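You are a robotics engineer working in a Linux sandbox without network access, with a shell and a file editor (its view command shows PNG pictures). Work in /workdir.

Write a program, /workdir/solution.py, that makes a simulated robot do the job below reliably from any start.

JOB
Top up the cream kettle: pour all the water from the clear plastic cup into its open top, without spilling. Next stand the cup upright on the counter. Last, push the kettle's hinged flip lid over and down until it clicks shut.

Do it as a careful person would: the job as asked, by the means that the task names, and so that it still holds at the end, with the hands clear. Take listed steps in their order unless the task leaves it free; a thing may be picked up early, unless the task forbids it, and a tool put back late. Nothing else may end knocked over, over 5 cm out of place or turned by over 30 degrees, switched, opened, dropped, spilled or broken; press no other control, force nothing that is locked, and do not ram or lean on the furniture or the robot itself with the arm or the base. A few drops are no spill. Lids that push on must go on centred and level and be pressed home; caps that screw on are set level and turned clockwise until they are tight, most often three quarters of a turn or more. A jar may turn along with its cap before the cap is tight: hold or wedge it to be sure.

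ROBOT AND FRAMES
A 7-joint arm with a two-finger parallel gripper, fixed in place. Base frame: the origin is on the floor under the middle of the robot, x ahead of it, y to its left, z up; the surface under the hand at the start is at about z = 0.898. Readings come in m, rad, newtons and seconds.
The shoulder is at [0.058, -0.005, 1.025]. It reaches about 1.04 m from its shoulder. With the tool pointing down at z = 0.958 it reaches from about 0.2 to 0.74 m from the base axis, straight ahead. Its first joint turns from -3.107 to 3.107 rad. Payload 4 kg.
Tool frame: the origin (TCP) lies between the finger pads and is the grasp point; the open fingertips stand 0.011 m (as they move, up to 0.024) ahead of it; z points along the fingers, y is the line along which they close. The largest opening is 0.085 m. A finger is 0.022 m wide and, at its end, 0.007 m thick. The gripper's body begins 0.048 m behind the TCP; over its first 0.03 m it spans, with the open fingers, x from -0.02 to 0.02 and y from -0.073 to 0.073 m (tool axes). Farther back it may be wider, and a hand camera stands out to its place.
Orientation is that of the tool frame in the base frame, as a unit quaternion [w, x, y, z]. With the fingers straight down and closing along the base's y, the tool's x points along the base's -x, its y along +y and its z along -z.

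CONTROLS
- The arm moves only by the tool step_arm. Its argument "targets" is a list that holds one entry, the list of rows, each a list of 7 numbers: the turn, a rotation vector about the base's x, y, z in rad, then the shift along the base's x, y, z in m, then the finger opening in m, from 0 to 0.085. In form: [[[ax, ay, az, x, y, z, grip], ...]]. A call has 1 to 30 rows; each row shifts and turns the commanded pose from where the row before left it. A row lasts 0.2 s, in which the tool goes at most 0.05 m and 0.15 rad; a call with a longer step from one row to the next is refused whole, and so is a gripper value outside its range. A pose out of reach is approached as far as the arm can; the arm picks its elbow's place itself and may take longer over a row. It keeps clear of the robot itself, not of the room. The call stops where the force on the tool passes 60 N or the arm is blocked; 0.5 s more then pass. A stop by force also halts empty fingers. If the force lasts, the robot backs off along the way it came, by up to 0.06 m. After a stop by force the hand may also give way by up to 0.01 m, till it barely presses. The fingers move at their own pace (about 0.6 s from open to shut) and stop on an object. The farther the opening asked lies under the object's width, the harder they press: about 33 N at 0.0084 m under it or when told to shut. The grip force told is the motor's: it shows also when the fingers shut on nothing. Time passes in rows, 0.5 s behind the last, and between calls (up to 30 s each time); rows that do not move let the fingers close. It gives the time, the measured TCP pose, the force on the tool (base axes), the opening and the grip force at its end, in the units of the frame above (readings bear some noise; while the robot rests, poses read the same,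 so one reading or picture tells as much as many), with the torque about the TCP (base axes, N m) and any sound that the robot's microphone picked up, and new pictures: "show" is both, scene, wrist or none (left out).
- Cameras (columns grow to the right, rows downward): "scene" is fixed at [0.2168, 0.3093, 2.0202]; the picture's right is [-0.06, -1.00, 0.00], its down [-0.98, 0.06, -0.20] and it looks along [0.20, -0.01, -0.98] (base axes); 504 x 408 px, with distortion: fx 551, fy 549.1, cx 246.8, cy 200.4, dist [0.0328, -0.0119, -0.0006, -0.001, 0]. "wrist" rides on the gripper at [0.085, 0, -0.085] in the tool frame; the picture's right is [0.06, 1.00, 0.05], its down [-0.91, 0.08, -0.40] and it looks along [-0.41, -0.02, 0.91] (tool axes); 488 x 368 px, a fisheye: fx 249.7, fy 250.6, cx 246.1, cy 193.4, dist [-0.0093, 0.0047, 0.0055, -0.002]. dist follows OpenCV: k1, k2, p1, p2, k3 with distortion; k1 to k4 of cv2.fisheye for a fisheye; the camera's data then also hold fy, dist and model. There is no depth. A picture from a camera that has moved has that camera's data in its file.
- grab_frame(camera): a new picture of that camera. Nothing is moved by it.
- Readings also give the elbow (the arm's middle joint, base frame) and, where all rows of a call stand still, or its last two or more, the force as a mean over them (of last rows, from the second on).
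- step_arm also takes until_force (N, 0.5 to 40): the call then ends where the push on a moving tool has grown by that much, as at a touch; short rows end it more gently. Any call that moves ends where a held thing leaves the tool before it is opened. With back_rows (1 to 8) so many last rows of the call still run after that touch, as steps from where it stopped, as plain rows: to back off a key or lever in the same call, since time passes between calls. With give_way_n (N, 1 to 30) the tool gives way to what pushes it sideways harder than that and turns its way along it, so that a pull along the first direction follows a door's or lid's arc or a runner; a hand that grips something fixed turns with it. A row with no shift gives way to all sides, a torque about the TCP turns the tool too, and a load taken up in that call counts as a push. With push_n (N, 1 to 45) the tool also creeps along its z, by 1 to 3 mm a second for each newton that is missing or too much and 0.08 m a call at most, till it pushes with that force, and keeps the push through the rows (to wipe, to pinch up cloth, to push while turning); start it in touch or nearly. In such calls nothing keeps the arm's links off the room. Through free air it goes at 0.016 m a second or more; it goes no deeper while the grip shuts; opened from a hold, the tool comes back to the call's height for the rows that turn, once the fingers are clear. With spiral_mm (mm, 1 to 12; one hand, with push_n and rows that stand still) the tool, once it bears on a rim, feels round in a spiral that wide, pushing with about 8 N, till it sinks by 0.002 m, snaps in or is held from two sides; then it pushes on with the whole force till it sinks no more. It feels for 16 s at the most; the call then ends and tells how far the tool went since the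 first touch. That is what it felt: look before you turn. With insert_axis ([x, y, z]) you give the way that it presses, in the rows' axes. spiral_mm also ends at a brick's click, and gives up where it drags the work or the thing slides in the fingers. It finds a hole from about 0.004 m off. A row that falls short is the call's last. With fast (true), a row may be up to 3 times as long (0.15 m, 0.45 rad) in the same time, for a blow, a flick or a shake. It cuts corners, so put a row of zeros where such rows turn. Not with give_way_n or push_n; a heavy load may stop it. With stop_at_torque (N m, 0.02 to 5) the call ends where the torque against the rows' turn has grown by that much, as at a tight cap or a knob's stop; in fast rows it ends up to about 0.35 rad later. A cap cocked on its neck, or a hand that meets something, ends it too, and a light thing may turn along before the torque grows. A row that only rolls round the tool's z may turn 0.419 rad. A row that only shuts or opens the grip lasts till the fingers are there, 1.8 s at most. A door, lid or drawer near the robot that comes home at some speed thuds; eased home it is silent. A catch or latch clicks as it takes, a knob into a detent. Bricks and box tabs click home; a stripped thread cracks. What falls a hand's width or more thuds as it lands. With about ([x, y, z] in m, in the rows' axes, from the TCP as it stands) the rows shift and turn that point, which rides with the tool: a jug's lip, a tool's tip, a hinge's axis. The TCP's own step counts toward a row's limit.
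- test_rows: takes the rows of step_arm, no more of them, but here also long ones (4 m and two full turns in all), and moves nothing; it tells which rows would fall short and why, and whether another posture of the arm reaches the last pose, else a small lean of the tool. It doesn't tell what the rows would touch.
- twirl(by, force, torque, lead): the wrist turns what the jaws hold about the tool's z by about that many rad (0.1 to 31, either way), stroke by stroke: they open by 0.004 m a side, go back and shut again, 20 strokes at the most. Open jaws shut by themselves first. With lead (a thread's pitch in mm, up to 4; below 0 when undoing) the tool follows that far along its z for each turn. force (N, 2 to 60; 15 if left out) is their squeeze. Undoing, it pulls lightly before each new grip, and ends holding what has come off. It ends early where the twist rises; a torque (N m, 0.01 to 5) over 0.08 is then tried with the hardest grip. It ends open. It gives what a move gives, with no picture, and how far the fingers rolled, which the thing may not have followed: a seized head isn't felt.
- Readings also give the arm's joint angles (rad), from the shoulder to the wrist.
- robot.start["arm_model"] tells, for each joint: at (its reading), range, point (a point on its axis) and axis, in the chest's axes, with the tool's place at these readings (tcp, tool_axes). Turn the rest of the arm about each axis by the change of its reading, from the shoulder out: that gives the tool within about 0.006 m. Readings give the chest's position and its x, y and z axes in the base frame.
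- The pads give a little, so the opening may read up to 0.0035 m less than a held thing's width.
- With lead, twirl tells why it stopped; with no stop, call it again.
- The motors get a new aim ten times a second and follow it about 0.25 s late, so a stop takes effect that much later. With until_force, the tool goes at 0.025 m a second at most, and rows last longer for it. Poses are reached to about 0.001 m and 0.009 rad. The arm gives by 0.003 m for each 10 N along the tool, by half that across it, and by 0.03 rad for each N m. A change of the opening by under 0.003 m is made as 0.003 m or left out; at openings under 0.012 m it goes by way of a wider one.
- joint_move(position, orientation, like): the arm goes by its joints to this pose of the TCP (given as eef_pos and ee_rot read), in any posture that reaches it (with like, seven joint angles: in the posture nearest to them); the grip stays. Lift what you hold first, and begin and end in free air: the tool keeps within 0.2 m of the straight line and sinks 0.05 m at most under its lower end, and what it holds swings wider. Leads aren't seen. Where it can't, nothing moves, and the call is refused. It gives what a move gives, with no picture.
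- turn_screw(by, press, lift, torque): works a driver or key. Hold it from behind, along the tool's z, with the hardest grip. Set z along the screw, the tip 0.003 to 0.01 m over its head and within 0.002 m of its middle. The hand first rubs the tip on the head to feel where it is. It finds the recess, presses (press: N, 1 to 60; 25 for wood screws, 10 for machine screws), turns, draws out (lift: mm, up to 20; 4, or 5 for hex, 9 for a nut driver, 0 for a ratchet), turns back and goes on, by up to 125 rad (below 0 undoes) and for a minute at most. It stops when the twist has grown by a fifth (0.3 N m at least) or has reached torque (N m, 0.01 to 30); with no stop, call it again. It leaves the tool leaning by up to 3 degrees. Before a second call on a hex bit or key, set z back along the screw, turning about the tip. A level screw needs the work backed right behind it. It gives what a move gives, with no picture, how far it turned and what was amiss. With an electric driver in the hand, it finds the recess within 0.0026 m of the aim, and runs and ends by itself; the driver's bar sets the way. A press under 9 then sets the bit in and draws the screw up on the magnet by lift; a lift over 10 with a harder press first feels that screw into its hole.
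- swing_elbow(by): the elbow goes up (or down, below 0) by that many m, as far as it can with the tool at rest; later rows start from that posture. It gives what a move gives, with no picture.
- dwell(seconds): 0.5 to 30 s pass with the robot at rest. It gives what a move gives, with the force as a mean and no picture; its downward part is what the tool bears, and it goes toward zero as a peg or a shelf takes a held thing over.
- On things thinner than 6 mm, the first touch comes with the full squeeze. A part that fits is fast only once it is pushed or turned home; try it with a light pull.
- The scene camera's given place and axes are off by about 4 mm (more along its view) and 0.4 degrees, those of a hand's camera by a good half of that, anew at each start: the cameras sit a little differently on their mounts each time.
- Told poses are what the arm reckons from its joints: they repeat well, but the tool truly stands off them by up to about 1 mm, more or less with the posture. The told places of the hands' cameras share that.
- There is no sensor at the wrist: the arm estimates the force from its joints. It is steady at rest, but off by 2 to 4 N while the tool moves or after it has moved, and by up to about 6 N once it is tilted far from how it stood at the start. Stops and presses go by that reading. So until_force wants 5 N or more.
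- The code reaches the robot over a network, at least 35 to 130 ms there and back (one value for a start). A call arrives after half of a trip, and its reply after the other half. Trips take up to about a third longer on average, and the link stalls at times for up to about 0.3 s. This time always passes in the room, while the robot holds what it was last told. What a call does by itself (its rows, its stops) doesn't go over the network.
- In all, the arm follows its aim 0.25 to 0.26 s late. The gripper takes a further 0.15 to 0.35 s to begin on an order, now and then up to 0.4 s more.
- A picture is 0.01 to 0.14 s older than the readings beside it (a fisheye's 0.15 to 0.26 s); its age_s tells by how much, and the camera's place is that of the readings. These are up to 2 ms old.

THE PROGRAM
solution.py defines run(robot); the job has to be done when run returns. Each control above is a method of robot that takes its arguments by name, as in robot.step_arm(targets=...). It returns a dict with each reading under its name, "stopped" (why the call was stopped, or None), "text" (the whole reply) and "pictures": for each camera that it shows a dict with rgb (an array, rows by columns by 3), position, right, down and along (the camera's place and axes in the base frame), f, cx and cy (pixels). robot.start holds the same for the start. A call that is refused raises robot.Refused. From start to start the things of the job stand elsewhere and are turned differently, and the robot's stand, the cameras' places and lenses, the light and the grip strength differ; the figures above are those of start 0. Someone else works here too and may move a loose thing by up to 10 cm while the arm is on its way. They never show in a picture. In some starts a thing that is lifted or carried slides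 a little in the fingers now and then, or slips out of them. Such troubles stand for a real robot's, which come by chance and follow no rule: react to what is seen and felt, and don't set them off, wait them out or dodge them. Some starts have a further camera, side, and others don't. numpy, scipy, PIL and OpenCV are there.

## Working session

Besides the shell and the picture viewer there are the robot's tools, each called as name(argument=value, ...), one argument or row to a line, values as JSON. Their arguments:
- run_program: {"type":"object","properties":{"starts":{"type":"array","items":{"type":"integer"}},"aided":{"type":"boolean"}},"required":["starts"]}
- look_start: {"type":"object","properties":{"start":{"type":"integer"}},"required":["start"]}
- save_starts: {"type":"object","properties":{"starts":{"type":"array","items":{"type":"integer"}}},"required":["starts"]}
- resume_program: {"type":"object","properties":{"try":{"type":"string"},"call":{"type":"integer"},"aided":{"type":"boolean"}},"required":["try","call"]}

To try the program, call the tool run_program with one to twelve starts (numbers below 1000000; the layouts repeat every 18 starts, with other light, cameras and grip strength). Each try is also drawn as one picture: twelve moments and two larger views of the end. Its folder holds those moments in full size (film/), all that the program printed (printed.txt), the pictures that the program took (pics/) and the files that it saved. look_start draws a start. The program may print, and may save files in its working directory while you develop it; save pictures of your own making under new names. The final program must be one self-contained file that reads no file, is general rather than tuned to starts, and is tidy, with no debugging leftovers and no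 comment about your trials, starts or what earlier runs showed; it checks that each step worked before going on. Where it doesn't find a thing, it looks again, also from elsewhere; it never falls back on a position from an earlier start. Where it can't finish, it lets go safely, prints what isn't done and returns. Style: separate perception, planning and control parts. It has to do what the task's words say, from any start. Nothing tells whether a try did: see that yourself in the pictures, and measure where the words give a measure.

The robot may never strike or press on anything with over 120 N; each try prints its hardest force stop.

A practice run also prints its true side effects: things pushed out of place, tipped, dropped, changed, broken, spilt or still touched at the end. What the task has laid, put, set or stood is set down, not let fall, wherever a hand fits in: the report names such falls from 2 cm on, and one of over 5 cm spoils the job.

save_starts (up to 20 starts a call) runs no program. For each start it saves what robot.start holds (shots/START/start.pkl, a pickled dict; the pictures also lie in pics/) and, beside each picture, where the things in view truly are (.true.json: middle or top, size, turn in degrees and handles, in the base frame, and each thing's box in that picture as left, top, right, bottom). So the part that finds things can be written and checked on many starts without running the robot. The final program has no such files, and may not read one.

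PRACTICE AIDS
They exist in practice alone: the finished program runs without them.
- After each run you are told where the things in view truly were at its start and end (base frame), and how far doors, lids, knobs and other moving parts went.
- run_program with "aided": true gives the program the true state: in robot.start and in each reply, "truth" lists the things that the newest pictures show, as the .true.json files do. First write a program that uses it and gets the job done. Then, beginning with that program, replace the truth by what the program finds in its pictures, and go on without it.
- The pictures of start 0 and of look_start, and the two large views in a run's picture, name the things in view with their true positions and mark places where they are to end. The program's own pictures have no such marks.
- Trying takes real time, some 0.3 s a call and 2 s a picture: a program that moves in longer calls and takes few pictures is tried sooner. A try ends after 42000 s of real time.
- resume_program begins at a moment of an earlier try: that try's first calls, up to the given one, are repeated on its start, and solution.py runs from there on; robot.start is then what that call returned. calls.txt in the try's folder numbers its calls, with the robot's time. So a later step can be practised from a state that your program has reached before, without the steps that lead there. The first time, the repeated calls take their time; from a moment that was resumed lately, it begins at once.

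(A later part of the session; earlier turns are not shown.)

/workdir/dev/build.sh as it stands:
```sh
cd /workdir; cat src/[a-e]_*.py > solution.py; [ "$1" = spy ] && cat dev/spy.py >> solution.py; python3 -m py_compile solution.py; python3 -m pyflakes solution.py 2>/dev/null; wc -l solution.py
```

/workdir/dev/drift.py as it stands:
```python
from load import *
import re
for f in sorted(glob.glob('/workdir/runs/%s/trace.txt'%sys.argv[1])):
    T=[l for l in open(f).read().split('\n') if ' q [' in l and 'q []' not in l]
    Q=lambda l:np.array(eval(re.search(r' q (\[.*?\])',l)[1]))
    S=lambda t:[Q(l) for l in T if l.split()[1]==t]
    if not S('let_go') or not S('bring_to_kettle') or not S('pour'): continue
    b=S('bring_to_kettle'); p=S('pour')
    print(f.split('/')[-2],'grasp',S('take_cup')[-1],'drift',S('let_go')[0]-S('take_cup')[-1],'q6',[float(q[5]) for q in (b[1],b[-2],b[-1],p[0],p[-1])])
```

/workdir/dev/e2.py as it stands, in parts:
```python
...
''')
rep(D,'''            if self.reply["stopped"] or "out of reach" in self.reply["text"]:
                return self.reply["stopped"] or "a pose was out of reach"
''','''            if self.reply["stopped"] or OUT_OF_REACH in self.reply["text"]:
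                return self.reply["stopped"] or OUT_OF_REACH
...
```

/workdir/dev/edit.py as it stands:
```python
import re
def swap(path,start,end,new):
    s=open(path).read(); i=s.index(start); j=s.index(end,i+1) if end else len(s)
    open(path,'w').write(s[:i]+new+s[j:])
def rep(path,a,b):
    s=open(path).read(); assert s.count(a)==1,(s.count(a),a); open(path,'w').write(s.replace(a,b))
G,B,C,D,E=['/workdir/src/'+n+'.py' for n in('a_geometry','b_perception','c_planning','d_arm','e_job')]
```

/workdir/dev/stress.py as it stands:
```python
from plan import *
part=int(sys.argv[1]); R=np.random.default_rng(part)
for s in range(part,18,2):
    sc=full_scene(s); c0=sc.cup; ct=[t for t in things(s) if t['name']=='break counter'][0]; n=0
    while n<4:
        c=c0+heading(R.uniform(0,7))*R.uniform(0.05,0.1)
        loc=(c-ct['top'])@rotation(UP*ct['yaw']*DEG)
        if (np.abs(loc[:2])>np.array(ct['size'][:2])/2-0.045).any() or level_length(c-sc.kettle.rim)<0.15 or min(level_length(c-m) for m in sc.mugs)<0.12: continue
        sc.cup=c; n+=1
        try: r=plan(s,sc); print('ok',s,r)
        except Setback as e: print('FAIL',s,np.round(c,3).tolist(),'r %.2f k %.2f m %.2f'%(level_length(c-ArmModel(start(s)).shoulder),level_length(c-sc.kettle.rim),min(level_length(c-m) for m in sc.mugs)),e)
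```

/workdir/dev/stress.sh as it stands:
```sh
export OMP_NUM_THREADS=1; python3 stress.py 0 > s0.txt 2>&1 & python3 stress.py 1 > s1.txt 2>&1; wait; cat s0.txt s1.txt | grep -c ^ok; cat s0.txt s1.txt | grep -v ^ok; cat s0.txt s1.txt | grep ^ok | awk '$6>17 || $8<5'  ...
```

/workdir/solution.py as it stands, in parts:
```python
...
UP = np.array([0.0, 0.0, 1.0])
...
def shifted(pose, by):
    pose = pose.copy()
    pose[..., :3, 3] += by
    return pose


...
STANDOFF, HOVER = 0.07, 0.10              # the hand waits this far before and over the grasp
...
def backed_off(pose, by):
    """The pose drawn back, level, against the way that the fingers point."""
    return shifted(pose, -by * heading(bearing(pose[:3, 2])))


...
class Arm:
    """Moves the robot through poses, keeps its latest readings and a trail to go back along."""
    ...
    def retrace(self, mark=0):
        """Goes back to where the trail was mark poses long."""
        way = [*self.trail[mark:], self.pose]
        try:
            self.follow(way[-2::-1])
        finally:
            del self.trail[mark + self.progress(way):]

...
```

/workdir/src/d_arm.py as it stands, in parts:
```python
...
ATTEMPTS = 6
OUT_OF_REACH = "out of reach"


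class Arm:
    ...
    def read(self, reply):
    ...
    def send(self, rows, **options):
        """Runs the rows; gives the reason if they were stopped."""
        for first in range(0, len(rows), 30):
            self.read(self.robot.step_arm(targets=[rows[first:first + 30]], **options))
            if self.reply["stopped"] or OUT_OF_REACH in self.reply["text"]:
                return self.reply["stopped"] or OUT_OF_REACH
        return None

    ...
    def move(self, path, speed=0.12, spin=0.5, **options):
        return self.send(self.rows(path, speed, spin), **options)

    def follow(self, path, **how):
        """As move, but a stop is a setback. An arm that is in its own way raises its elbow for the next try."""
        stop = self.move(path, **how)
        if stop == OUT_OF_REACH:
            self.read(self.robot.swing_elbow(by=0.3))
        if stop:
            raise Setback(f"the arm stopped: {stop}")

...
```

View /workdir/runs/014_start2021/film.png

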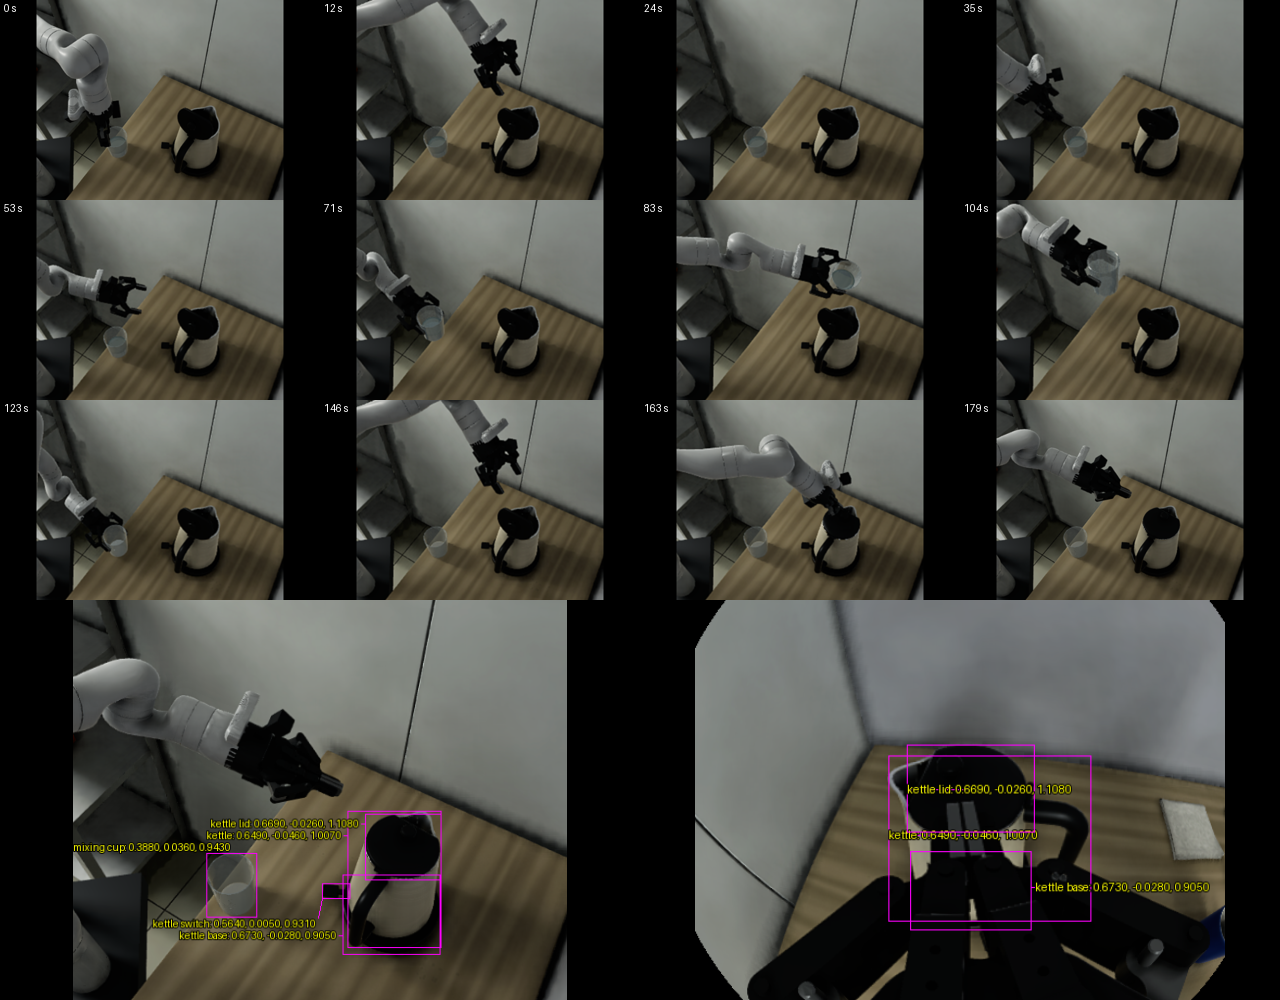

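```bash
cd /workdir/dev && for s in 2024 2018 2025 2026; do echo == $s; sed -n '/take_cup4/,/let_go/p' ../runs/013_start$s/trace.txt | grep -v test_ | awk '$2=="PIC"{print "   ",$3,$5} $2!="PIC"{print $1,$2,$4,$5,$7,$9,$10}'; done | cut -c1-100
```

```text
== 2024
    take_cup4 None
31 take_cup 54.8 [0.3403,0.1208,0.952] [-1.4,0.6,0.8] 0.0784 16.4
32 take_cup 55.8 [0.3403,0.1208,0.9669] [0.7,0.7,-2.6] 0.0784 17.0
33 grips_cup 57.3 [0.3405,0.1207,0.9672] [0.3,0.1,-3.0] 0.0784 42.5
    take_cup5 [38.5,0.8,-10.7]
35 bring_to_kettle 59.1 [0.3403,0.121,1.0829] [0.7,1.7,-2.7] 0.0784 42.2
    bring_to_kettle0 [38.3,0.1,-9.6]
38 bring_to_kettle 64.0 [0.4191,0.2591,1.311] [-1.3,0.4,-2.5] 0.0784 42.1
    bring_to_kettle1 [38.6,0.1,-10.1]
42 bring_to_kettle 68.4 [0.5355,0.4674,1.1917] [-0.8,0.4,-0.6] 0.0776 38.4
43 bring_to_kettle 71.1 [0.53,0.4805,1.1832] [0.2,0.5,-1.5] 0.0776 39.4
    bring_to_kettle2 [38.3,0.8,-9.8]
45 bring_to_kettle 73.6 [0.5362,0.4676,1.1917] [-3.0,1.5,-2.1] 0.0771 26.5
47 bring_to_kettle 76.3 [0.5354,0.4677,1.311] [-0.5,1.2,-1.9] 0.0771 26.3
    bring_to_kettle3 [45.0,0.6,-10.0]
49 bring_to_kettle 79.4 [0.5355,0.4669,1.1928] [-1.7,1.3,-0.3] 0.0771 26.4
50 bring_to_kettle 82.0 [0.5293,0.4846,1.1772] [-0.8,0.0,-3.7] 0.0771 26.1
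    bring_to_kettle4 [47.8,0.0,-10.6]
52 pour 87.6 [0.5397,0.4566,1.2421] [-2.4,-0.7,-0.4] 0.0769 23.3
53 pour 91.2 [0.5393,0.4568,1.2424] [-0.3,-0.4,0.1] 0.0769 23.0
54 pour 96.2 [0.535,0.4671,1.1922] [-2.5,-0.3,-1.0] 0.0769 23.4
55 pour 98.8 [0.5351,0.4669,1.1926] [-1.6,-0.6,-1.0] 0.0769 23.4
    pour0 [47.3,0.4,-10.3]
57 put_cup_down 105.7 [0.443,0.3003,1.3103] [-1.1,1.6,-0.5] 0.076 23.6
58 put_cup_down 109.8 [0.3407,0.1208,1.0836] [0.0,0.6,0.7] 0.0752 20.5
59 grips_cup 111.2 [0.3408,0.1206,1.0836] [0.0,-0.3,-0.6] 0.0752 42.4
    put_cup_down0 [52.2,0.4,-10.6]
61 put_cup_down 116.2 [0.3397,0.1215,0.9773] [-0.7,0.4,-1.1] 0.0752 42.7
    put_cup_down1 [63.8,0.8,-12.7]
63 put_cup_down 118.6 [0.3391,0.1218,0.9391] [-1.2,1.9,1.0] 0.0752 43.6
64 touch_down 121.5 [0.339,0.1215,0.9268] [-0.3,0.2,2.6] 0.0752 42.5
65 let_go 123.2 [0.339,0.1215,0.9268] [-0.2,0.3,1.9] 0.0853 0.1
== 2018
    take_cup4 None
33 take_cup 60.1 [0.3719,0.1112,0.9603] [2.2,7.8,-3.1] 0.0789 18.2
34 take_cup 61.1 [0.372,0.1115,0.975] [1.8,7.9,-4.9] 0.0789 18.0
35 grips_cup 62.5 [0.3721,0.1115,0.9755] [2.2,8.9,-4.7] 0.0789 25.2
    take_cup5 [39.5,-0.2,-7.0]
37 bring_to_kettle 64.3 [0.3718,0.111,1.0905] [4.1,6.7,-3.8] 0.08 29.3
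    bring_to_kettle0 [39.7,0.7,-6.8]
40 bring_to_kettle 69.0 [0.4491,0.2524,1.3189] [3.3,9.1,-4.5] 0.0795 28.3
    bring_to_kettle1 [25.2,0.1,-5.1]
44 bring_to_kettle 73.1 [0.5618,0.4617,1.2287] [-0.3,7.1,-5.1] 0.0795 27.6
45 bring_to_kettle 75.7 [0.5605,0.4689,1.2352] [-0.5,9.0,-5.8] 0.0795 27.9
    bring_to_kettle2 [28.3,0.6,-5.4]
47 pour 81.3 [0.5641,0.4331,1.2478] [-1.3,9.0,-5.0] 0.0789 24.7
48 pour 84.8 [0.5642,0.4333,1.2475] [-0.9,9.0,-5.3] 0.0789 24.9
49 pour 89.8 [0.5622,0.4618,1.2283] [2.0,7.0,-2.9] 0.0783 19.1
50 pour 92.3 [0.5622,0.4615,1.2286] [2.0,6.9,-2.8] 0.0783 19.2
51 grips_cup 93.8 [0.5623,0.4616,1.2285] [2.1,7.0,-3.0] 0.0783 31.5
    pour0 [28.0,0.0,-5.4]
53 put_cup_down 100.5 [0.3758,0.1185,1.1058] [2.9,8.2,-3.1] 0.0783 31.2
54 put_cup_down 101.3 [0.3711,0.1096,1.0913] [3.8,7.7,-1.2] 0.0783 31.3
    put_cup_down0 [39.0,0.4,-7.8]
56 put_cup_down 105.3 [0.3718,0.1113,1.0104] [3.8,7.8,-3.1] 0.0783 30.6
    put_cup_down1 [38.9,0.2,-7.8]
58 put_cup_down 107.5 [0.3716,0.1118,0.9729] [2.4,6.7,-1.4] 0.0783 30.9
59 touch_down 110.3 [0.371,0.1124,0.9611] [3.8,9.0,-3.6] 0.0783 30.9
60 let_go 111.7 [0.371,0.1124,0.9611] [4.1,8.8,-3.9] 0.0853 0.0
== 2025
    take_cup4 None
35 take_cup 62.1 [0.3401,0.1009,0.9613] [0.2,2.8,2.2] 0.0796 18.8
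36 take_cup 63.1 [0.3402,0.1011,0.9762] [1.2,1.2,-1.8] 0.0796 19.3
37 grips_cup 64.5 [0.3403,0.1011,0.9766] [0.3,0.9,-1.8] 0.0796 24.5
    take_cup5 [40.2,-0.5,-7.1]
39 bring_to_kettle 66.2 [0.34,0.1013,1.0921] [1.3,1.8,0.7] 0.0792 23.7
    bring_to_kettle0 [40.3,-0.1,-6.5]
42 bring_to_kettle 71.0 [0.4235,0.2407,1.3203] [1.9,3.0,-0.4] 0.0792 23.7
    bring_to_kettle1 [40.3,-0.5,-7.2]
46 bring_to_kettle 76.0 [0.5446,0.4489,1.2238] [2.3,1.9,-1.4] 0.0772 19.7
47 bring_to_kettle 78.6 [0.5392,0.4619,1.1889] [1.0,1.2,1.1] 0.0772 19.8
48 grips_cup 79.5 [0.5394,0.4619,1.1884] [1.2,1.3,0.9] 0.0772 24.6
    bring_to_kettle2 [40.6,-0.7,-7.6]
50 bring_to_kettle 81.5 [0.5441,0.4489,1.2243] [1.7,1.5,0.6] 0.0772 24.4
52 bring_to_kettle 84.0 [0.5444,0.4493,1.3203] [1.9,0.6,0.1] 0.0768 23.2
    bring_to_kettle3 [46.5,0.2,-10.1]
54 bring_to_kettle 87.0 [0.5461,0.4484,1.2215] [2.5,1.6,0.2] 0.0768 23.2
55 bring_to_kettle 89.5 [0.5387,0.4654,1.1855] [1.7,2.2,-0.7] 0.0768 24.0
    bring_to_kettle4 [49.8,-0.1,-10.5]
57 pour 95.0 [0.5468,0.442,1.2493] [2.7,2.9,-1.3] 0.0768 22.3
58 pour 98.6 [0.5477,0.4416,1.2494] [1.9,2.0,0.8] 0.0768 22.0
59 pour 103.5 [0.5458,0.4482,1.2222] [0.7,2.2,1.0] 0.0768 22.5
60 pour 106.0 [0.5457,0.4483,1.222] [0.4,1.9,1.9] 0.0768 22.4
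    pour0 [50.6,-0.4,-11.0]
62 put_cup_down 112.8 [0.4791,0.3368,1.3204] [1.4,3.0,1.9] 0.0768 22.3
63 put_cup_down 117.5 [0.3397,0.1007,1.092] [0.0,1.8,0.5] 0.0768 22.0
64 grips_cup 118.5 [0.3398,0.1004,1.0922] [0.3,1.7,0.6] 0.0768 22.5
    put_cup_down0 [51.0,-0.5,-10.7]
66 put_cup_down 122.8 [0.3409,0.1003,1.0009] [0.5,3.3,-0.6] 0.0763 21.1
    put_cup_down1 [50.3,-0.4,-10.7]
68 put_cup_down 125.3 [0.3415,0.101,0.9582] [0.0,2.1,1.2] 0.0763 20.7
69 touch_down 128.1 [0.3415,0.1009,0.9458] [0.4,2.0,1.0] 0.0763 21.5
70 let_go 129.4 [0.3415,0.1009,0.9459] [0.8,1.6,0.8] 0.0851 0.1
== 2026
    take_cup4 None
39 take_cup 64.5 [0.5119,0.0675,0.9568] [2.2,1.7,0.4] 0.0801 46.7
40 take_cup 65.5 [0.5113,0.067,0.972] [1.8,1.1,-2.5] 0.0801 47.2
    take_cup5 [39.4,0.7,-7.1]
42 bring_to_kettle 67.2 [0.5115,0.0667,1.0897] [1.6,0.0,-2.1] 0.0801 47.5
    bring_to_kettle0 [39.7,0.4,-6.6]
45 bring_to_kettle 72.0 [0.5114,0.2339,1.3167] [3.6,1.3,-2.4] 0.0796 42.7
    bring_to_kettle1 [39.8,0.2,-6.8]
49 bring_to_kettle 75.0 [0.5113,0.259,1.318] [3.3,1.6,-2.7] 0.0796 43.6
    bring_to_kettle2 [45.0,0.7,-7.5]
51 bring_to_kettle 79.1 [0.5087,0.4829,1.2064] [0.9,1.7,-1.4] 0.0796 42.5
52 bring_to_kettle 81.7 [0.4982,0.4959,1.184] [3.6,0.9,-1.1] 0.0796 42.3
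    bring_to_kettle3 [44.6,0.5,-7.6]
54 pour 87.2 [0.516,0.473,1.2376] [0.9,1.0,-0.5] 0.0792 34.8
55 pour 90.7 [0.5162,0.4732,1.2376] [1.3,-0.9,-0.1] 0.0792 35.3
56 pour 95.7 [0.5086,0.4827,1.2066] [2.4,1.9,-1.1] 0.0792 35.3
57 pour 98.2 [0.5087,0.4826,1.207] [2.3,1.0,-0.2] 0.0792 34.7
    pour0 [44.7,0.5,-7.0]
59 put_cup_down 105.0 [0.5114,0.133,1.1798] [3.3,2.9,-1.4] 0.0792 34.9
60 put_cup_down 106.7 [0.511,0.0667,1.0886] [3.5,2.4,0.3] 0.0792 34.9
    put_cup_down0 [48.2,-0.1,-8.9]
62 put_cup_down 111.1 [0.5105,0.068,0.9985] [1.0,0.1,1.6] 0.0792 35.4
    put_cup_down1 [48.4,0.0,-9.2]
64 put_cup_down 113.3 [0.5108,0.0685,0.9596] [3.1,1.0,1.7] 0.0792 34.7
65 touch_down 115.9 [0.5111,0.0683,0.9483] [1.8,0.9,1.0] 0.0792 34.9
66 let_go 117.0 [0.5111,0.0683,0.9482] [1.8,0.9,0.1] 0.0851 0.2
```

View /workdir/dev/z.png

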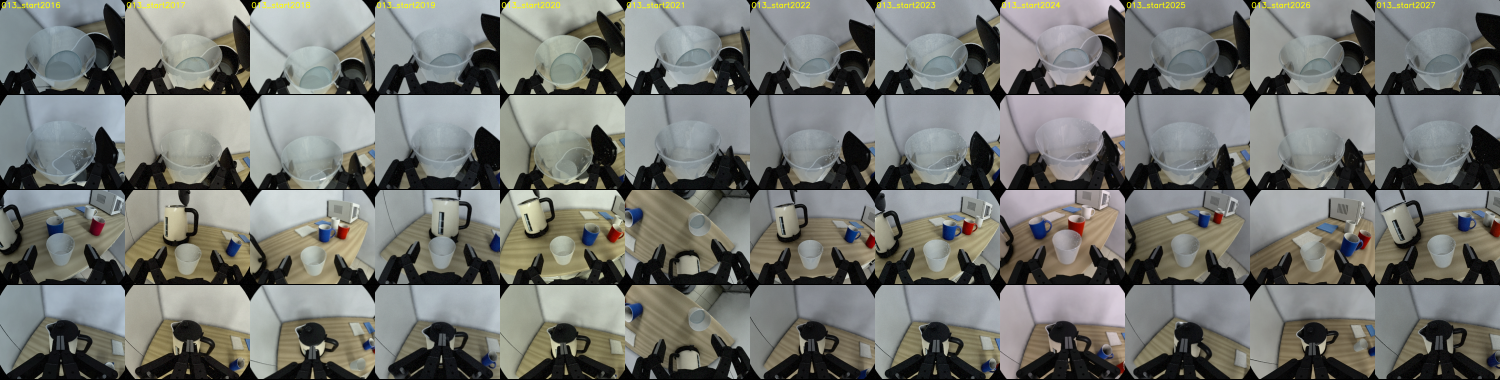

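```bash
cd /workdir && sed -n '66,72p' runs/013_start2021/calls.txt | cut -c1-120; sh dev/build.sh; cat >> solution.py <<'EOF'

def run(robot):
    arm=Arm(robot)
    away=backed_off(arm.pose,STANDOFF); arm.trail=[shifted(away,HOVER*UP),away]
    for k in range(3):
        try: arm.retrace(); print('free',arm.joints,arm.pose[:3,3]); break
        except Setback as e: print(e,arm.joints,arm.pose[:3,3],arm.reply['text'][:600])
EOF
```

```text
66 113.7 s grab_frame
67 115.8 s step_arm
68 118.4 s step_arm
69 119.9 s step_arm
70 120.7 s step_arm
71 121.5 s step_arm
72 122.3 s step_arm
1315 solution.py
```

resume_program(
  try="013_start2021",
  call=69,
)

```text
start 2021: the program ran to its end; ended at 125 s after 6 calls; force stops 0; side effects: none; picture: runs/015_start2021/film.png
truly, at the start (base frame, m): mixing cup middle [0.387, 0.036, 0.943], turned -109.0 degrees; kettle middle [0.649, -0.045, 1.007], turned -134.0 degrees; break counter top [0.279, -0.487, 0.893], turned -130.0 degrees; kettle lid middle [0.634, -0.062, 1.166], turned to 81.9 degrees (shut 0.0, open 82.0); kettle switch middle [0.563, 0.005, 0.931], turned to 0.0 degrees (shut 0.0, open 14.0); mug middle [0.301, -0.287, 0.941], turned -139.0 degrees; kettle base middle [0.673, -0.028, 0.905], turned -139.0 degrees
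truly, at the end (base frame, m): mixing cup middle [0.388, 0.037, 0.943], turned -108.0 degrees; kettle middle [0.649, -0.046, 1.007], turned -135.0 degrees; break counter top [0.279, -0.487, 0.893], turned -130.0 degrees; kettle lid middle [0.634, -0.061, 1.166], turned to 81.9 degrees (shut 0.0, open 82.0); kettle switch middle [0.563, 0.005, 0.931], turned to 0.0 degrees (shut 0.0, open 14.0); spare glove drawer middle [0.576, 0.022, 0.732], slid to 0.0 (shut 0.0, open 0.376); kettle base middle [0.673, -0.028, 0.905], turned -139.0 degrees; mug middle [0.301, -0.287, 0.941], turned -139.0 degrees
truly, parts that move: kettle lid turns from 0 (shut) to 82 (open) degrees: 81.9 at the start, 81.9 to 81.9 on the way, 81.9 at the end; kettle switch turns from 0 (shut) to 14 (open) degrees: 0 at the start, 0 to 0 on the way, 0 at the end; spare glove drawer slides from 0 (shut) to 376 (open) mm: 0 at the start, 0 to 0 on the way, 0 at the end
the arm stopped: out of reach [ 1.902  2.101  2.063  2.372 -0.979  1.019 -0.503] [0.3861 0.0386 0.9529] time_s: 121.6
eef_pos: [0.3861, 0.0386, 0.9529]
ee_rot: [0.271, 0.693, -0.323, 0.584]
wrist_force: [0.3, -3.3, 0.2]
torque: [0.28, -0.32, 0.09]
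grip_width: 0.0851
gripper_force: 0.0
joint angles: [1.902, 2.101, 2.063, 2.372, -0.979, 1.019, -0.503]
elbow: [-0.0431, 0.345, 0.8069]
out of reach, approached as far as the arm can: row 1
chest position: [0.0, 0.0, 1.0248]
chest axes: [[1.0, 0.0, 0.0], [0.0, 1.0, 0.0], [0.0, 0.0, 1.0]]
the arm stopped: out of reach [ 1.908  2.101  2.063  2.37  -0.974  1.023 -0.508] [0.3849 0.0398 0.9528] time_s: 123.2
eef_pos: [0.3849, 0.0398, 0.9528]
ee_rot: [0.27, 0.694, -0.323, 0.585]
wrist_force: [0.9, -2.3, 0.2]
torque: [0.35, -0.34, -0.19]
grip_width: 0.0851
gripper_force: 0.1
joint angles: [1.908, 2.101, 2.063, 2.37, -0.974, 1.023, -0.508]
elbow: [-0.0451, 0.345, 0.807]
out of reach, approached as far as the arm can: row 1
chest position: [0.0, 0.0, 1.0248]
chest axes: [[1.0, 0.0, 0.0], [0.0, 1.0, 0.0], [0.0, 0.0, 1.0]]
the arm stopped: out of reach [ 1.908  2.101  2.063  2.37  -0.974  1.023 -0.508] [0.3848 0.0398 0.9528] time_s: 124.9
eef_pos: [0.3848, 0.0398, 0.9528]
ee_rot: [0.271, 0.693, -0.324, 0.584]
wrist_force: [0.8, -2.2, 0.2]
torque: [0.36, -0.31, -0.17]
grip_width: 0.0851
gripper_force: 0.1
joint angles: [1.908, 2.101, 2.063, 2.37, -0.974, 1.023, -0.508]
elbow: [-0.0451, 0.345, 0.807]
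out of reach, approached as far as the arm can: row 1
chest position: [0.0, 0.0, 1.0248]
chest axes: [[1.0, 0.0, 0.0], [0.0, 1.0, 0.0], [0.0, 0.0, 1.0]]
```

```bash
cd /workdir/dev && python3 - <<'EOF'
from edit import *
rep(D,'''OUT_OF_REACH = "out of reach"
''','')
rep(D,'''            if self.reply["stopped"] or OUT_OF_REACH in self.reply["text"]:
                return self.reply["stopped"] or OUT_OF_REACH
''','''            if self.reply["stopped"] or "out of reach" in self.reply["text"]:
                return self.reply["stopped"] or "a pose was out of reach"
''')
rep(D,'''        """As move, but a stop is a setback. An arm that is in its own way raises its elbow for the next try."""
        stop = self.move(path, **how)
        if stop == OUT_OF_REACH:
            self.read(self.robot.swing_elbow(by=0.3))
''','''        stop = self.move(path, **how)
''')
EOF
sh build.sh spy; timeout 560 sh stress.sh
```

```text
1343 solution.py
72
ok 3 az 0 dip 25 n 9 swing -59 paz 85 lip [-19.0,-5.0,90.0] st 0.36 0.59 4.3s
ok 3 az 0 dip 25 n 8 swing -59 paz 85 lip [-19.0,-5.0,90.0] st 0.35 0.59 4.4s
```

run_program(
  starts=[2028,2029,2030,2031,2032,2033,2039,5405],
)

```text
start 2028: the program ran to its end; ended at 168 s after 94 calls; force stops 0; side effects: none; picture: runs/016_start2028/film.png
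truly, at the start (base frame, m): mixing cup middle [0.376, 0.198, 0.953], turned 100.0 degrees; kettle middle [0.622, 0.307, 1.017], turned -116.0 degrees; break counter top [0.548, -0.257, 0.903], turned -97.0 degrees; kettle lid middle [0.613, 0.288, 1.175], turned to 81.9 degrees (shut 0.0, open 82.0); mug middle [0.454, -0.073, 0.95], turned -121.0 degrees; mug middle [0.381, -0.24, 0.95], turned -127.0 degrees; mug middle [0.451, -0.363, 0.95], turned -79.0 degrees; tea towel middle [0.703, -0.135, 0.906], its own corners [[0.637, -0.049, 0.904], [0.635, -0.056, 0.906], [0.639, -0.055, 0.907], [0.644, -0.053, 0.909]], 27% lying open; kettle switch middle [0.524, 0.328, 0.941], turned to 0.0 degrees (shut 0.0, open 14.0)
truly, at the end (base frame, m): mixing cup middle [0.375, 0.199, 0.953], turned 100.0 degrees; kettle middle [0.622, 0.307, 1.017], turned -116.0 degrees; break counter top [0.548, -0.257, 0.903], turned -97.0 degrees; kettle lid middle [0.634, 0.332, 1.118], turned to -0.0 degrees (shut 0.0, open 82.0); kettle switch middle [0.524, 0.328, 0.941], turned to 0.0 degrees (shut 0.0, open 14.0); kettle base middle [0.637, 0.331, 0.914], turned -110.0 degrees; mug middle [0.454, -0.073, 0.95], turned -121.0 degrees
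truly, parts that move: kettle lid turns from 0 (shut) to 82 (open) degrees: 81.9 at the start, -0 to 81.9 on the way, -0 at the end; kettle switch turns from 0 (shut) to 14 (open) degrees: 0 at the start, 0 to 0 on the way, 0 at the end; spare glove drawer slides from 0 (shut) to 376 (open) mm: 0 at the start, 0 to 0 on the way, 0 at the end
undone []

start 2029: the program ran to its end; ended at 153 s after 86 calls; force stops 0; side effects: none; picture: runs/016_start2029/film.png
truly, at the start (base frame, m): mixing cup middle [0.484, 0.018, 0.941], turned 29.0 degrees; kettle middle [0.609, 0.208, 1.005], turned -52.0 degrees; kettle lid middle [0.623, 0.191, 1.163], turned to 82.0 degrees (shut 0.0, open 82.0); mug middle [0.579, -0.136, 0.938], turned -111.0 degrees; mug middle [0.541, -0.284, 0.938], turned -46.0 degrees; kettle switch middle [0.547, 0.13, 0.929], turned to 0.0 degrees (shut 0.0, open 14.0); tea towel middle [0.759, -0.239, 0.893], its own corners [[0.679, -0.166, 0.892], [0.679, -0.172, 0.893], [0.683, -0.171, 0.895], [0.687, -0.168, 0.897]], 27% lying open; kettle base middle [0.593, 0.233, 0.902], turned -70.0 degrees; mug middle [0.622, -0.455, 0.938], turned -82.0 degrees
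truly, at the end (base frame, m): mixing cup middle [0.485, 0.018, 0.941], turned 28.0 degrees; kettle middle [0.609, 0.208, 1.005], turned -53.0 degrees; break counter top [0.626, -0.385, 0.891], turned -87.0 degrees; kettle lid middle [0.593, 0.231, 1.105], turned to -0.0 degrees (shut 0.0, open 82.0); kettle switch middle [0.547, 0.13, 0.929], turned to 0.0 degrees (shut 0.0, open 14.0); kettle base middle [0.593, 0.233, 0.902], turned -70.0 degrees; mug middle [0.579, -0.136, 0.938], turned -111.0 degrees
truly, parts that move: kettle lid turns from 0 (shut) to 82 (open) degrees: 82 at the start, -0 to 82 on the way, -0 at the end; kettle switch turns from 0 (shut) to 14 (open) degrees: 0 at the start, 0 to 0 on the way, 0 at the end
undone []

start 2030: the program ran to its end; ended at 161 s after 82 calls; force stops 0; side effects: none; picture: runs/016_start2030/film.png
truly, at the start (base frame, m): mixing cup middle [0.348, 0.308, 0.94], turned 43.0 degrees; kettle middle [0.564, 0.38, 1.004], turned -81.0 degrees; break counter top [0.552, -0.189, 0.89], turned -90.0 degrees; kettle lid middle [0.568, 0.359, 1.163], turned to 81.8 degrees (shut 0.0, open 82.0); mug middle [0.432, -0.042, 0.938], turned -90.0 degrees; mug middle [0.454, 0.163, 0.938], turned -143.0 degrees; mug middle [0.516, -0.221, 0.938], turned -113.0 degrees; kettle switch middle [0.473, 0.342, 0.928], turned to 0.0 degrees (shut 0.0, open 14.0); tea towel middle [0.691, -0.048, 0.893], its own corners [[0.615, 0.028, 0.891], [0.614, 0.022, 0.893], [0.618, 0.022, 0.895], [0.622, 0.025, 0.897]], 27% lying open
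truly, at the end (base frame, m): mixing cup middle [0.348, 0.308, 0.94], turned 44.0 degrees; kettle middle [0.564, 0.38, 1.004], turned -81.0 degrees; break counter top [0.552, -0.189, 0.89], turned -90.0 degrees; kettle lid middle [0.561, 0.408, 1.105], turned to -0.0 degrees (shut 0.0, open 82.0); kettle switch middle [0.473, 0.342, 0.928], turned to 0.0 degrees (shut 0.0, open 14.0); kettle base middle [0.559, 0.406, 0.902], turned -74.0 degrees; mug middle [0.454, 0.163, 0.938], turned -143.0 degrees
truly, parts that move: kettle lid turns from 0 (shut) to 82 (open) degrees: 81.8 at the start, -0 to 81.8 on the way, -0 at the end; kettle switch turns from 0 (shut) to 14 (open) degrees: 0 at the start, 0 to 0 on the way, 0 at the end; spare glove drawer slides from 0 (shut) to 376 (open) mm: 0 at the start, 0 to 0 on the way, 0 at the end
undone []

start 2031: the program ran to its end; ended at 158 s after 92 calls; force stops 0; side effects: none; picture: runs/016_start2031/film.png
truly, at the start (base frame, m): mixing cup middle [0.118, 0.527, 0.942], turned 104.0 degrees; kettle middle [0.295, 0.63, 1.006], turned -57.0 degrees; kettle lid middle [0.308, 0.612, 1.164], turned to 82.0 degrees (shut 0.0, open 82.0); mug middle [0.468, 0.209, 0.939], turned -12.0 degrees; mug middle [0.608, 0.206, 0.939], turned -99.0 degrees; mug middle [0.433, 0.4, 0.939], turned -50.0 degrees; tea towel middle [0.813, 0.181, 0.895], its own corners [[0.705, 0.185, 0.893], [0.709, 0.18, 0.895], [0.711, 0.183, 0.896], [0.712, 0.188, 0.898]], 27% lying open; tea towel middle [0.664, 0.37, 0.895], its own corners [[0.557, 0.383, 0.893], [0.56, 0.377, 0.895], [0.563, 0.38, 0.896], [0.564, 0.385, 0.898]], 27% lying open
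truly, at the end (base frame, m): mixing cup middle [0.12, 0.527, 0.942], turned 95.0 degrees; kettle middle [0.295, 0.63, 1.006], turned -57.0 degrees; kettle lid middle [0.28, 0.653, 1.107], turned to -0.0 degrees (shut 0.0, open 82.0); kettle switch middle [0.228, 0.556, 0.93], turned to 0.0 degrees (shut 0.0, open 14.0); kettle base middle [0.28, 0.658, 0.903], turned -55.0 degrees; mug middle [0.433, 0.4, 0.939], turned -50.0 degrees; spare glove drawer middle [0.202, 0.565, 0.731], slid to 0.0 (shut 0.0, open 0.376)
truly, parts that move: kettle lid turns from 0 (shut) to 82 (open) degrees: 82 at the start, -0 to 82 on the way, -0 at the end; kettle switch turns from 0 (shut) to 14 (open) degrees: 0 at the start, 0 to 0 on the way, 0 at the end; spare glove drawer slides from 0 (shut) to 376 (open) mm: 0 at the start, 0 to 0 on the way, 0 at the end; towel drawer slides from 0 (shut) to 376 (open) mm: 0 at the start, 0 to 0 on the way, 0 at the end
undone []

start 2032: the program ran to its end; ended at 167 s after 99 calls; force stops 0; side effects: none; picture: runs/016_start2032/film.png
truly, at the start (base frame, m): mixing cup middle [0.356, 0.483, 0.95], turned -93.0 degrees; kettle middle [0.607, 0.413, 1.014], turned -82.0 degrees; break counter top [0.57, -0.171, 0.9], turned -92.0 degrees; kettle lid middle [0.61, 0.391, 1.172], turned to 81.9 degrees (shut 0.0, open 82.0); mug middle [0.402, -0.045, 0.947], turned -89.0 degrees; mug middle [0.557, 0.057, 0.947], turned -71.0 degrees; mug middle [0.529, -0.228, 0.947], turned -107.0 degrees; kettle switch middle [0.514, 0.376, 0.938], turned to 0.0 degrees (shut 0.0, open 14.0); tea towel middle [0.716, -0.037, 0.903], its own corners [[0.643, 0.043, 0.901], [0.642, 0.037, 0.902], [0.646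, 0.037, 0.904], [0.65, 0.04, 0.906]], 27% lying open
truly, at the end (base frame, m): mixing cup middle [0.356, 0.483, 0.95], turned -93.0 degrees; kettle middle [0.607, 0.413, 1.014], turned -82.0 degrees; break counter top [0.57, -0.171, 0.9], turned -92.0 degrees; kettle lid middle [0.604, 0.441, 1.114], turned to -0.0 degrees (shut 0.0, open 82.0); kettle switch middle [0.514, 0.376, 0.938], turned to 0.0 degrees (shut 0.0, open 14.0); kettle base middle [0.604, 0.449, 0.911], turned -83.0 degrees
truly, parts that move: kettle lid turns from 0 (shut) to 82 (open) degrees: 81.9 at the start, -0 to 81.9 on the way, -0 at the end; kettle switch turns from 0 (shut) to 14 (open) degrees: 0 at the start, 0 to 0 on the way, 0 at the end; spare glove drawer slides from 0 (shut) to 376 (open) mm: 0 at the start, 0 to 0 on the way, 0 at the end
undone []

start 2033: the program ran to its end; ended at 159 s after 85 calls; force stops 0; side effects: none; picture: runs/016_start2033/film.png
truly, at the start (base frame, m): mixing cup middle [0.357, 0.205, 0.959], turned 56.0 degrees; kettle middle [0.559, 0.416, 1.023], turned -99.0 degrees; break counter top [0.536, -0.172, 0.909], turned -92.0 degrees; kettle lid middle [0.556, 0.394, 1.181], turned to 81.8 degrees (shut 0.0, open 82.0); mug middle [0.522, -0.044, 0.957], turned -124.0 degrees; mug middle [0.433, -0.256, 0.957], turned -81.0 degrees; tea towel middle [0.68, -0.037, 0.912], its own corners [[0.607, 0.042, 0.91], [0.606, 0.036, 0.912], [0.61, 0.036, 0.913], [0.614, 0.039, 0.916]], 27% lying open; mug middle [0.531, -0.3, 0.957], turned -81.0 degrees; kettle switch middle [0.46, 0.407, 0.947], turned to 0.0 degrees (shut 0.0, open 14.0)
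truly, at the end (base frame, m): mixing cup middle [0.357, 0.204, 0.959], turned 57.0 degrees; kettle middle [0.559, 0.416, 1.023], turned -99.0 degrees; break counter top [0.536, -0.172, 0.909], turned -92.0 degrees; kettle lid middle [0.564, 0.443, 1.124], turned to -0.0 degrees (shut 0.0, open 82.0); kettle switch middle [0.46, 0.406, 0.947], turned to 0.0 degrees (shut 0.0, open 14.0); kettle base middle [0.567, 0.443, 0.921], turned -99.0 degrees
truly, parts that move: kettle lid turns from 0 (shut) to 82 (open) degrees: 81.8 at the start, -0 to 81.8 on the way, -0 at the end; kettle switch turns from 0 (shut) to 14 (open) degrees: 0 at the start, 0 to 0 on the way, 0 at the end; spare glove drawer slides from 0 (shut) to 376 (open) mm: 0 at the start, 0 to 0 on the way, 0 at the end
undone []

start 2039: the program ran to its end; ended at 165 s after 90 calls; force stops 0; side effects: none; picture: runs/016_start2039/film.png
truly, at the start (base frame, m): mixing cup middle [0.387, 0.036, 0.943], turned -109.0 degrees; kettle middle [0.649, -0.045, 1.007], turned -134.0 degrees; break counter top [0.279, -0.487, 0.893], turned -130.0 degrees; kettle lid middle [0.634, -0.062, 1.166], turned to 81.8 degrees (shut 0.0, open 82.0); kettle switch middle [0.563, 0.005, 0.932], turned to 0.0 degrees (shut 0.0, open 14.0); mug middle [0.301, -0.287, 0.941], turned -139.0 degrees; kettle base middle [0.673, -0.028, 0.905], turned -139.0 degrees; spare glove drawer middle [0.576, 0.022, 0.732], slid to 0.0 (shut 0.0, open 0.376)
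truly, at the end (base frame, m): mixing cup middle [0.388, 0.037, 0.943], turned -102.0 degrees; kettle middle [0.649, -0.045, 1.007], turned -134.0 degrees; break counter top [0.279, -0.487, 0.893], turned -130.0 degrees; kettle lid middle [0.669, -0.026, 1.108], turned to -0.0 degrees (shut 0.0, open 82.0); kettle switch middle [0.563, 0.005, 0.931], turned to 0.0 degrees (shut 0.0, open 14.0); kettle base middle [0.673, -0.028, 0.905], turned -139.0 degrees
truly, parts that move: kettle lid turns from 0 (shut) to 82 (open) degrees: 81.8 at the start, -0 to 81.8 on the way, -0 at the end; kettle switch turns from 0 (shut) to 14 (open) degrees: 0 at the start, 0 to 0 on the way, 0 at the end; spare glove drawer slides from 0 (shut) to 376 (open) mm: 0 at the start, 0 to 0 on the way, 0 at the end
undone []

start 5405: the program ran to its end; ended at 173 s after 94 calls; force stops 0; side effects: none; picture: runs/016_start5405/film.png
truly, at the start (base frame, m): mixing cup middle [0.387, 0.036, 0.943], turned -109.0 degrees; kettle middle [0.649, -0.045, 1.007], turned -134.0 degrees; break counter top [0.279, -0.487, 0.893], turned -130.0 degrees; kettle lid middle [0.634, -0.062, 1.166], turned to 81.9 degrees (shut 0.0, open 82.0); kettle switch middle [0.563, 0.005, 0.932], turned to 0.0 degrees (shut 0.0, open 14.0); mug middle [0.301, -0.287, 0.941], turned -139.0 degrees; kettle base middle [0.673, -0.028, 0.905], turned -139.0 degrees; spare glove drawer middle [0.576, 0.022, 0.732], slid to 0.0 (shut 0.0, open 0.376)
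truly, at the end (base frame, m): mixing cup middle [0.387, 0.037, 0.943], turned -109.0 degrees; kettle middle [0.649, -0.046, 1.007], turned -135.0 degrees; break counter top [0.279, -0.487, 0.893], turned -130.0 degrees; kettle lid middle [0.669, -0.026, 1.108], turned to -0.0 degrees (shut 0.0, open 82.0); kettle switch middle [0.563, 0.005, 0.931], turned to 0.0 degrees (shut 0.0, open 14.0); kettle base middle [0.673, -0.028, 0.905], turned -139.0 degrees
truly, parts that move: kettle lid turns from 0 (shut) to 82 (open) degrees: 81.9 at the start, -0 to 81.9 on the way, -0 at the end; kettle switch turns from 0 (shut) to 14 (open) degrees: 0 at the start, 0 to 0 on the way, 0 at the end; spare glove drawer slides from 0 (shut) to 376 (open) mm: 0 at the start, 0 to 0 on the way, 0 at the end
undone []
```

```bash
cd /workdir/dev && python3 drift.py '016_*' | cut -c1-14,66-; python3 review.py 016 | cut -c1-200; cp z.png z1.png; cat spots.py; python3 spots.py '016*'; ls -lt *.png | head -3
```

```text
016_start2028 rift [ 0.    0.05  0.   -0.01  0.    0.   -0.04] q6 [-1.61, -1.36, -1.21, -0.28, -1.35]
016_start2029 rift [ 0.01  0.04  0.01  0.    0.01  0.01 -0.05] q6 [-1.64, -1.43, -1.19, -0.79, -1.42]
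016_start2030 rift [ 0.01  0.06  0.01  0.01  0.01  0.   -0.07] q6 [-1.52, -1.4, -1.3, -1.35, -1.38]
016_start2031 rift [ 0.02  0.06  0.05  0.   -0.02 -0.04  0.09] q6 [-0.84, -0.3, -0.53, -0.74, -0.31]
016_start2032 rift [ 0.02  0.04  0.03  0.    0.01 -0.01 -0.04] q6 [-1.04, -1.18, -1.1, -1.15, -1.18]
016_start2033 rift [ 0.03  0.05  0.04  0.01  0.01  0.03 -0.05] q6 [-1.53, -1.07, -0.91, -0.37, -1.06]
016_start2039 rift [ 0.    0.09  0.01  0.    0.01  0.05 -0.07] q6 [-1.63, -1.08, -1.04, -1.3, -1.08]
016_start5405 rift [ 0.02  0.04  0.01 -0.01  0.    0.04 -0.03] q6 [-1.63, -1.09, -1.04, -1.3, -1.08]
016_start2028 pics 20 slide [1.0,0.5,1.0] grip 28 press 8 9! 11 14 17 maxf 8 take_cup [] []
016_start2029 pics 19 slide [1.1,1.2,1.3] grip 32 press 8 12 16 19 22 22! maxf 7 shut_lid [] []
016_start2030 pics 19 slide [1.5,0.7,1.3] grip 28 press 3 3 6 7! 9 13 maxf 5 inspect_kettle [] []
016_start2031 pics 19 slide [11.9,1.2,4.8] grip 26 press 3 4 6 9 12 14 17 20 24 26 30 30! maxf 6 touch_down [] []
016_start2032 pics 20 slide [0.7,0.8,0.8] grip 23 press 1 1 3 4! 7 10 13 maxf 4 bring_to_kettle [] []
016_start2033 pics 19 slide [0.7,0.8,1.7] grip 36 press -1 2 4 7 8 9! 12 maxf 4 put_cup_down [] []
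016_start2039 pics 19 slide [10.7,1.1,2.6] grip 32 press -1 0 4 7 10 8! 12 maxf 4 take_cup [] []
016_start5405 pics 20 slide [1.0,0.8,0.9] grip 28 press 1 3 5 5! 9 11 maxf 6 pour [] []
from load import *
ims=[]
for pat in sys.argv[1:]:
  for n,L in logs(pat):
    tags=[t for t,d in L if t.startswith('inspect_kettle')]
    k=Kettle(*get(L,tags[-1])['kettle']); e=np.median(get(L,tags[-1])['errors'],0)
    g=np.mgrid[-0.2:0.2:300j,-0.25:0.15:300j]; pts=np.stack([g[1],-g[0],0*g[0]-KETTLE_HEIGHT],-1).reshape(-1,3); O=[]
    for t in (tags[0],tags[-1]):
        v=cv(L,t,e); px=np.nan_to_num(v.project(from_frame(k.frame(),pts))).reshape(300,300,2).astype('float32')
        O.append(np.log(cv2.remap(cv2.GaussianBlur(v.picture['rgb'][...,::-1].astype('float32'),(0,0),0.8),px,None,cv2.INTER_LINEAR)+20))
    d=O[1]-O[0]; d-=np.median(d,(0,1)); im=np.clip(128+500*d,0,255).astype('uint8'); cv2.putText(im,n,(5,20),0,0.6,(0,255,255),1); ims.append(im)
montage(ims,'/workdir/dev/z.png',min(len(ims),3 if len(ims)<7 else 4),300,300)
-rw-r--r-- 1 agent agent 1291305 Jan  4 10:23 z.png
-rw-r--r-- 1 agent agent 1279177 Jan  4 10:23 z1.png
-rw-r--r-- 1 agent agent 1671132 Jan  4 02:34 m1.png
```

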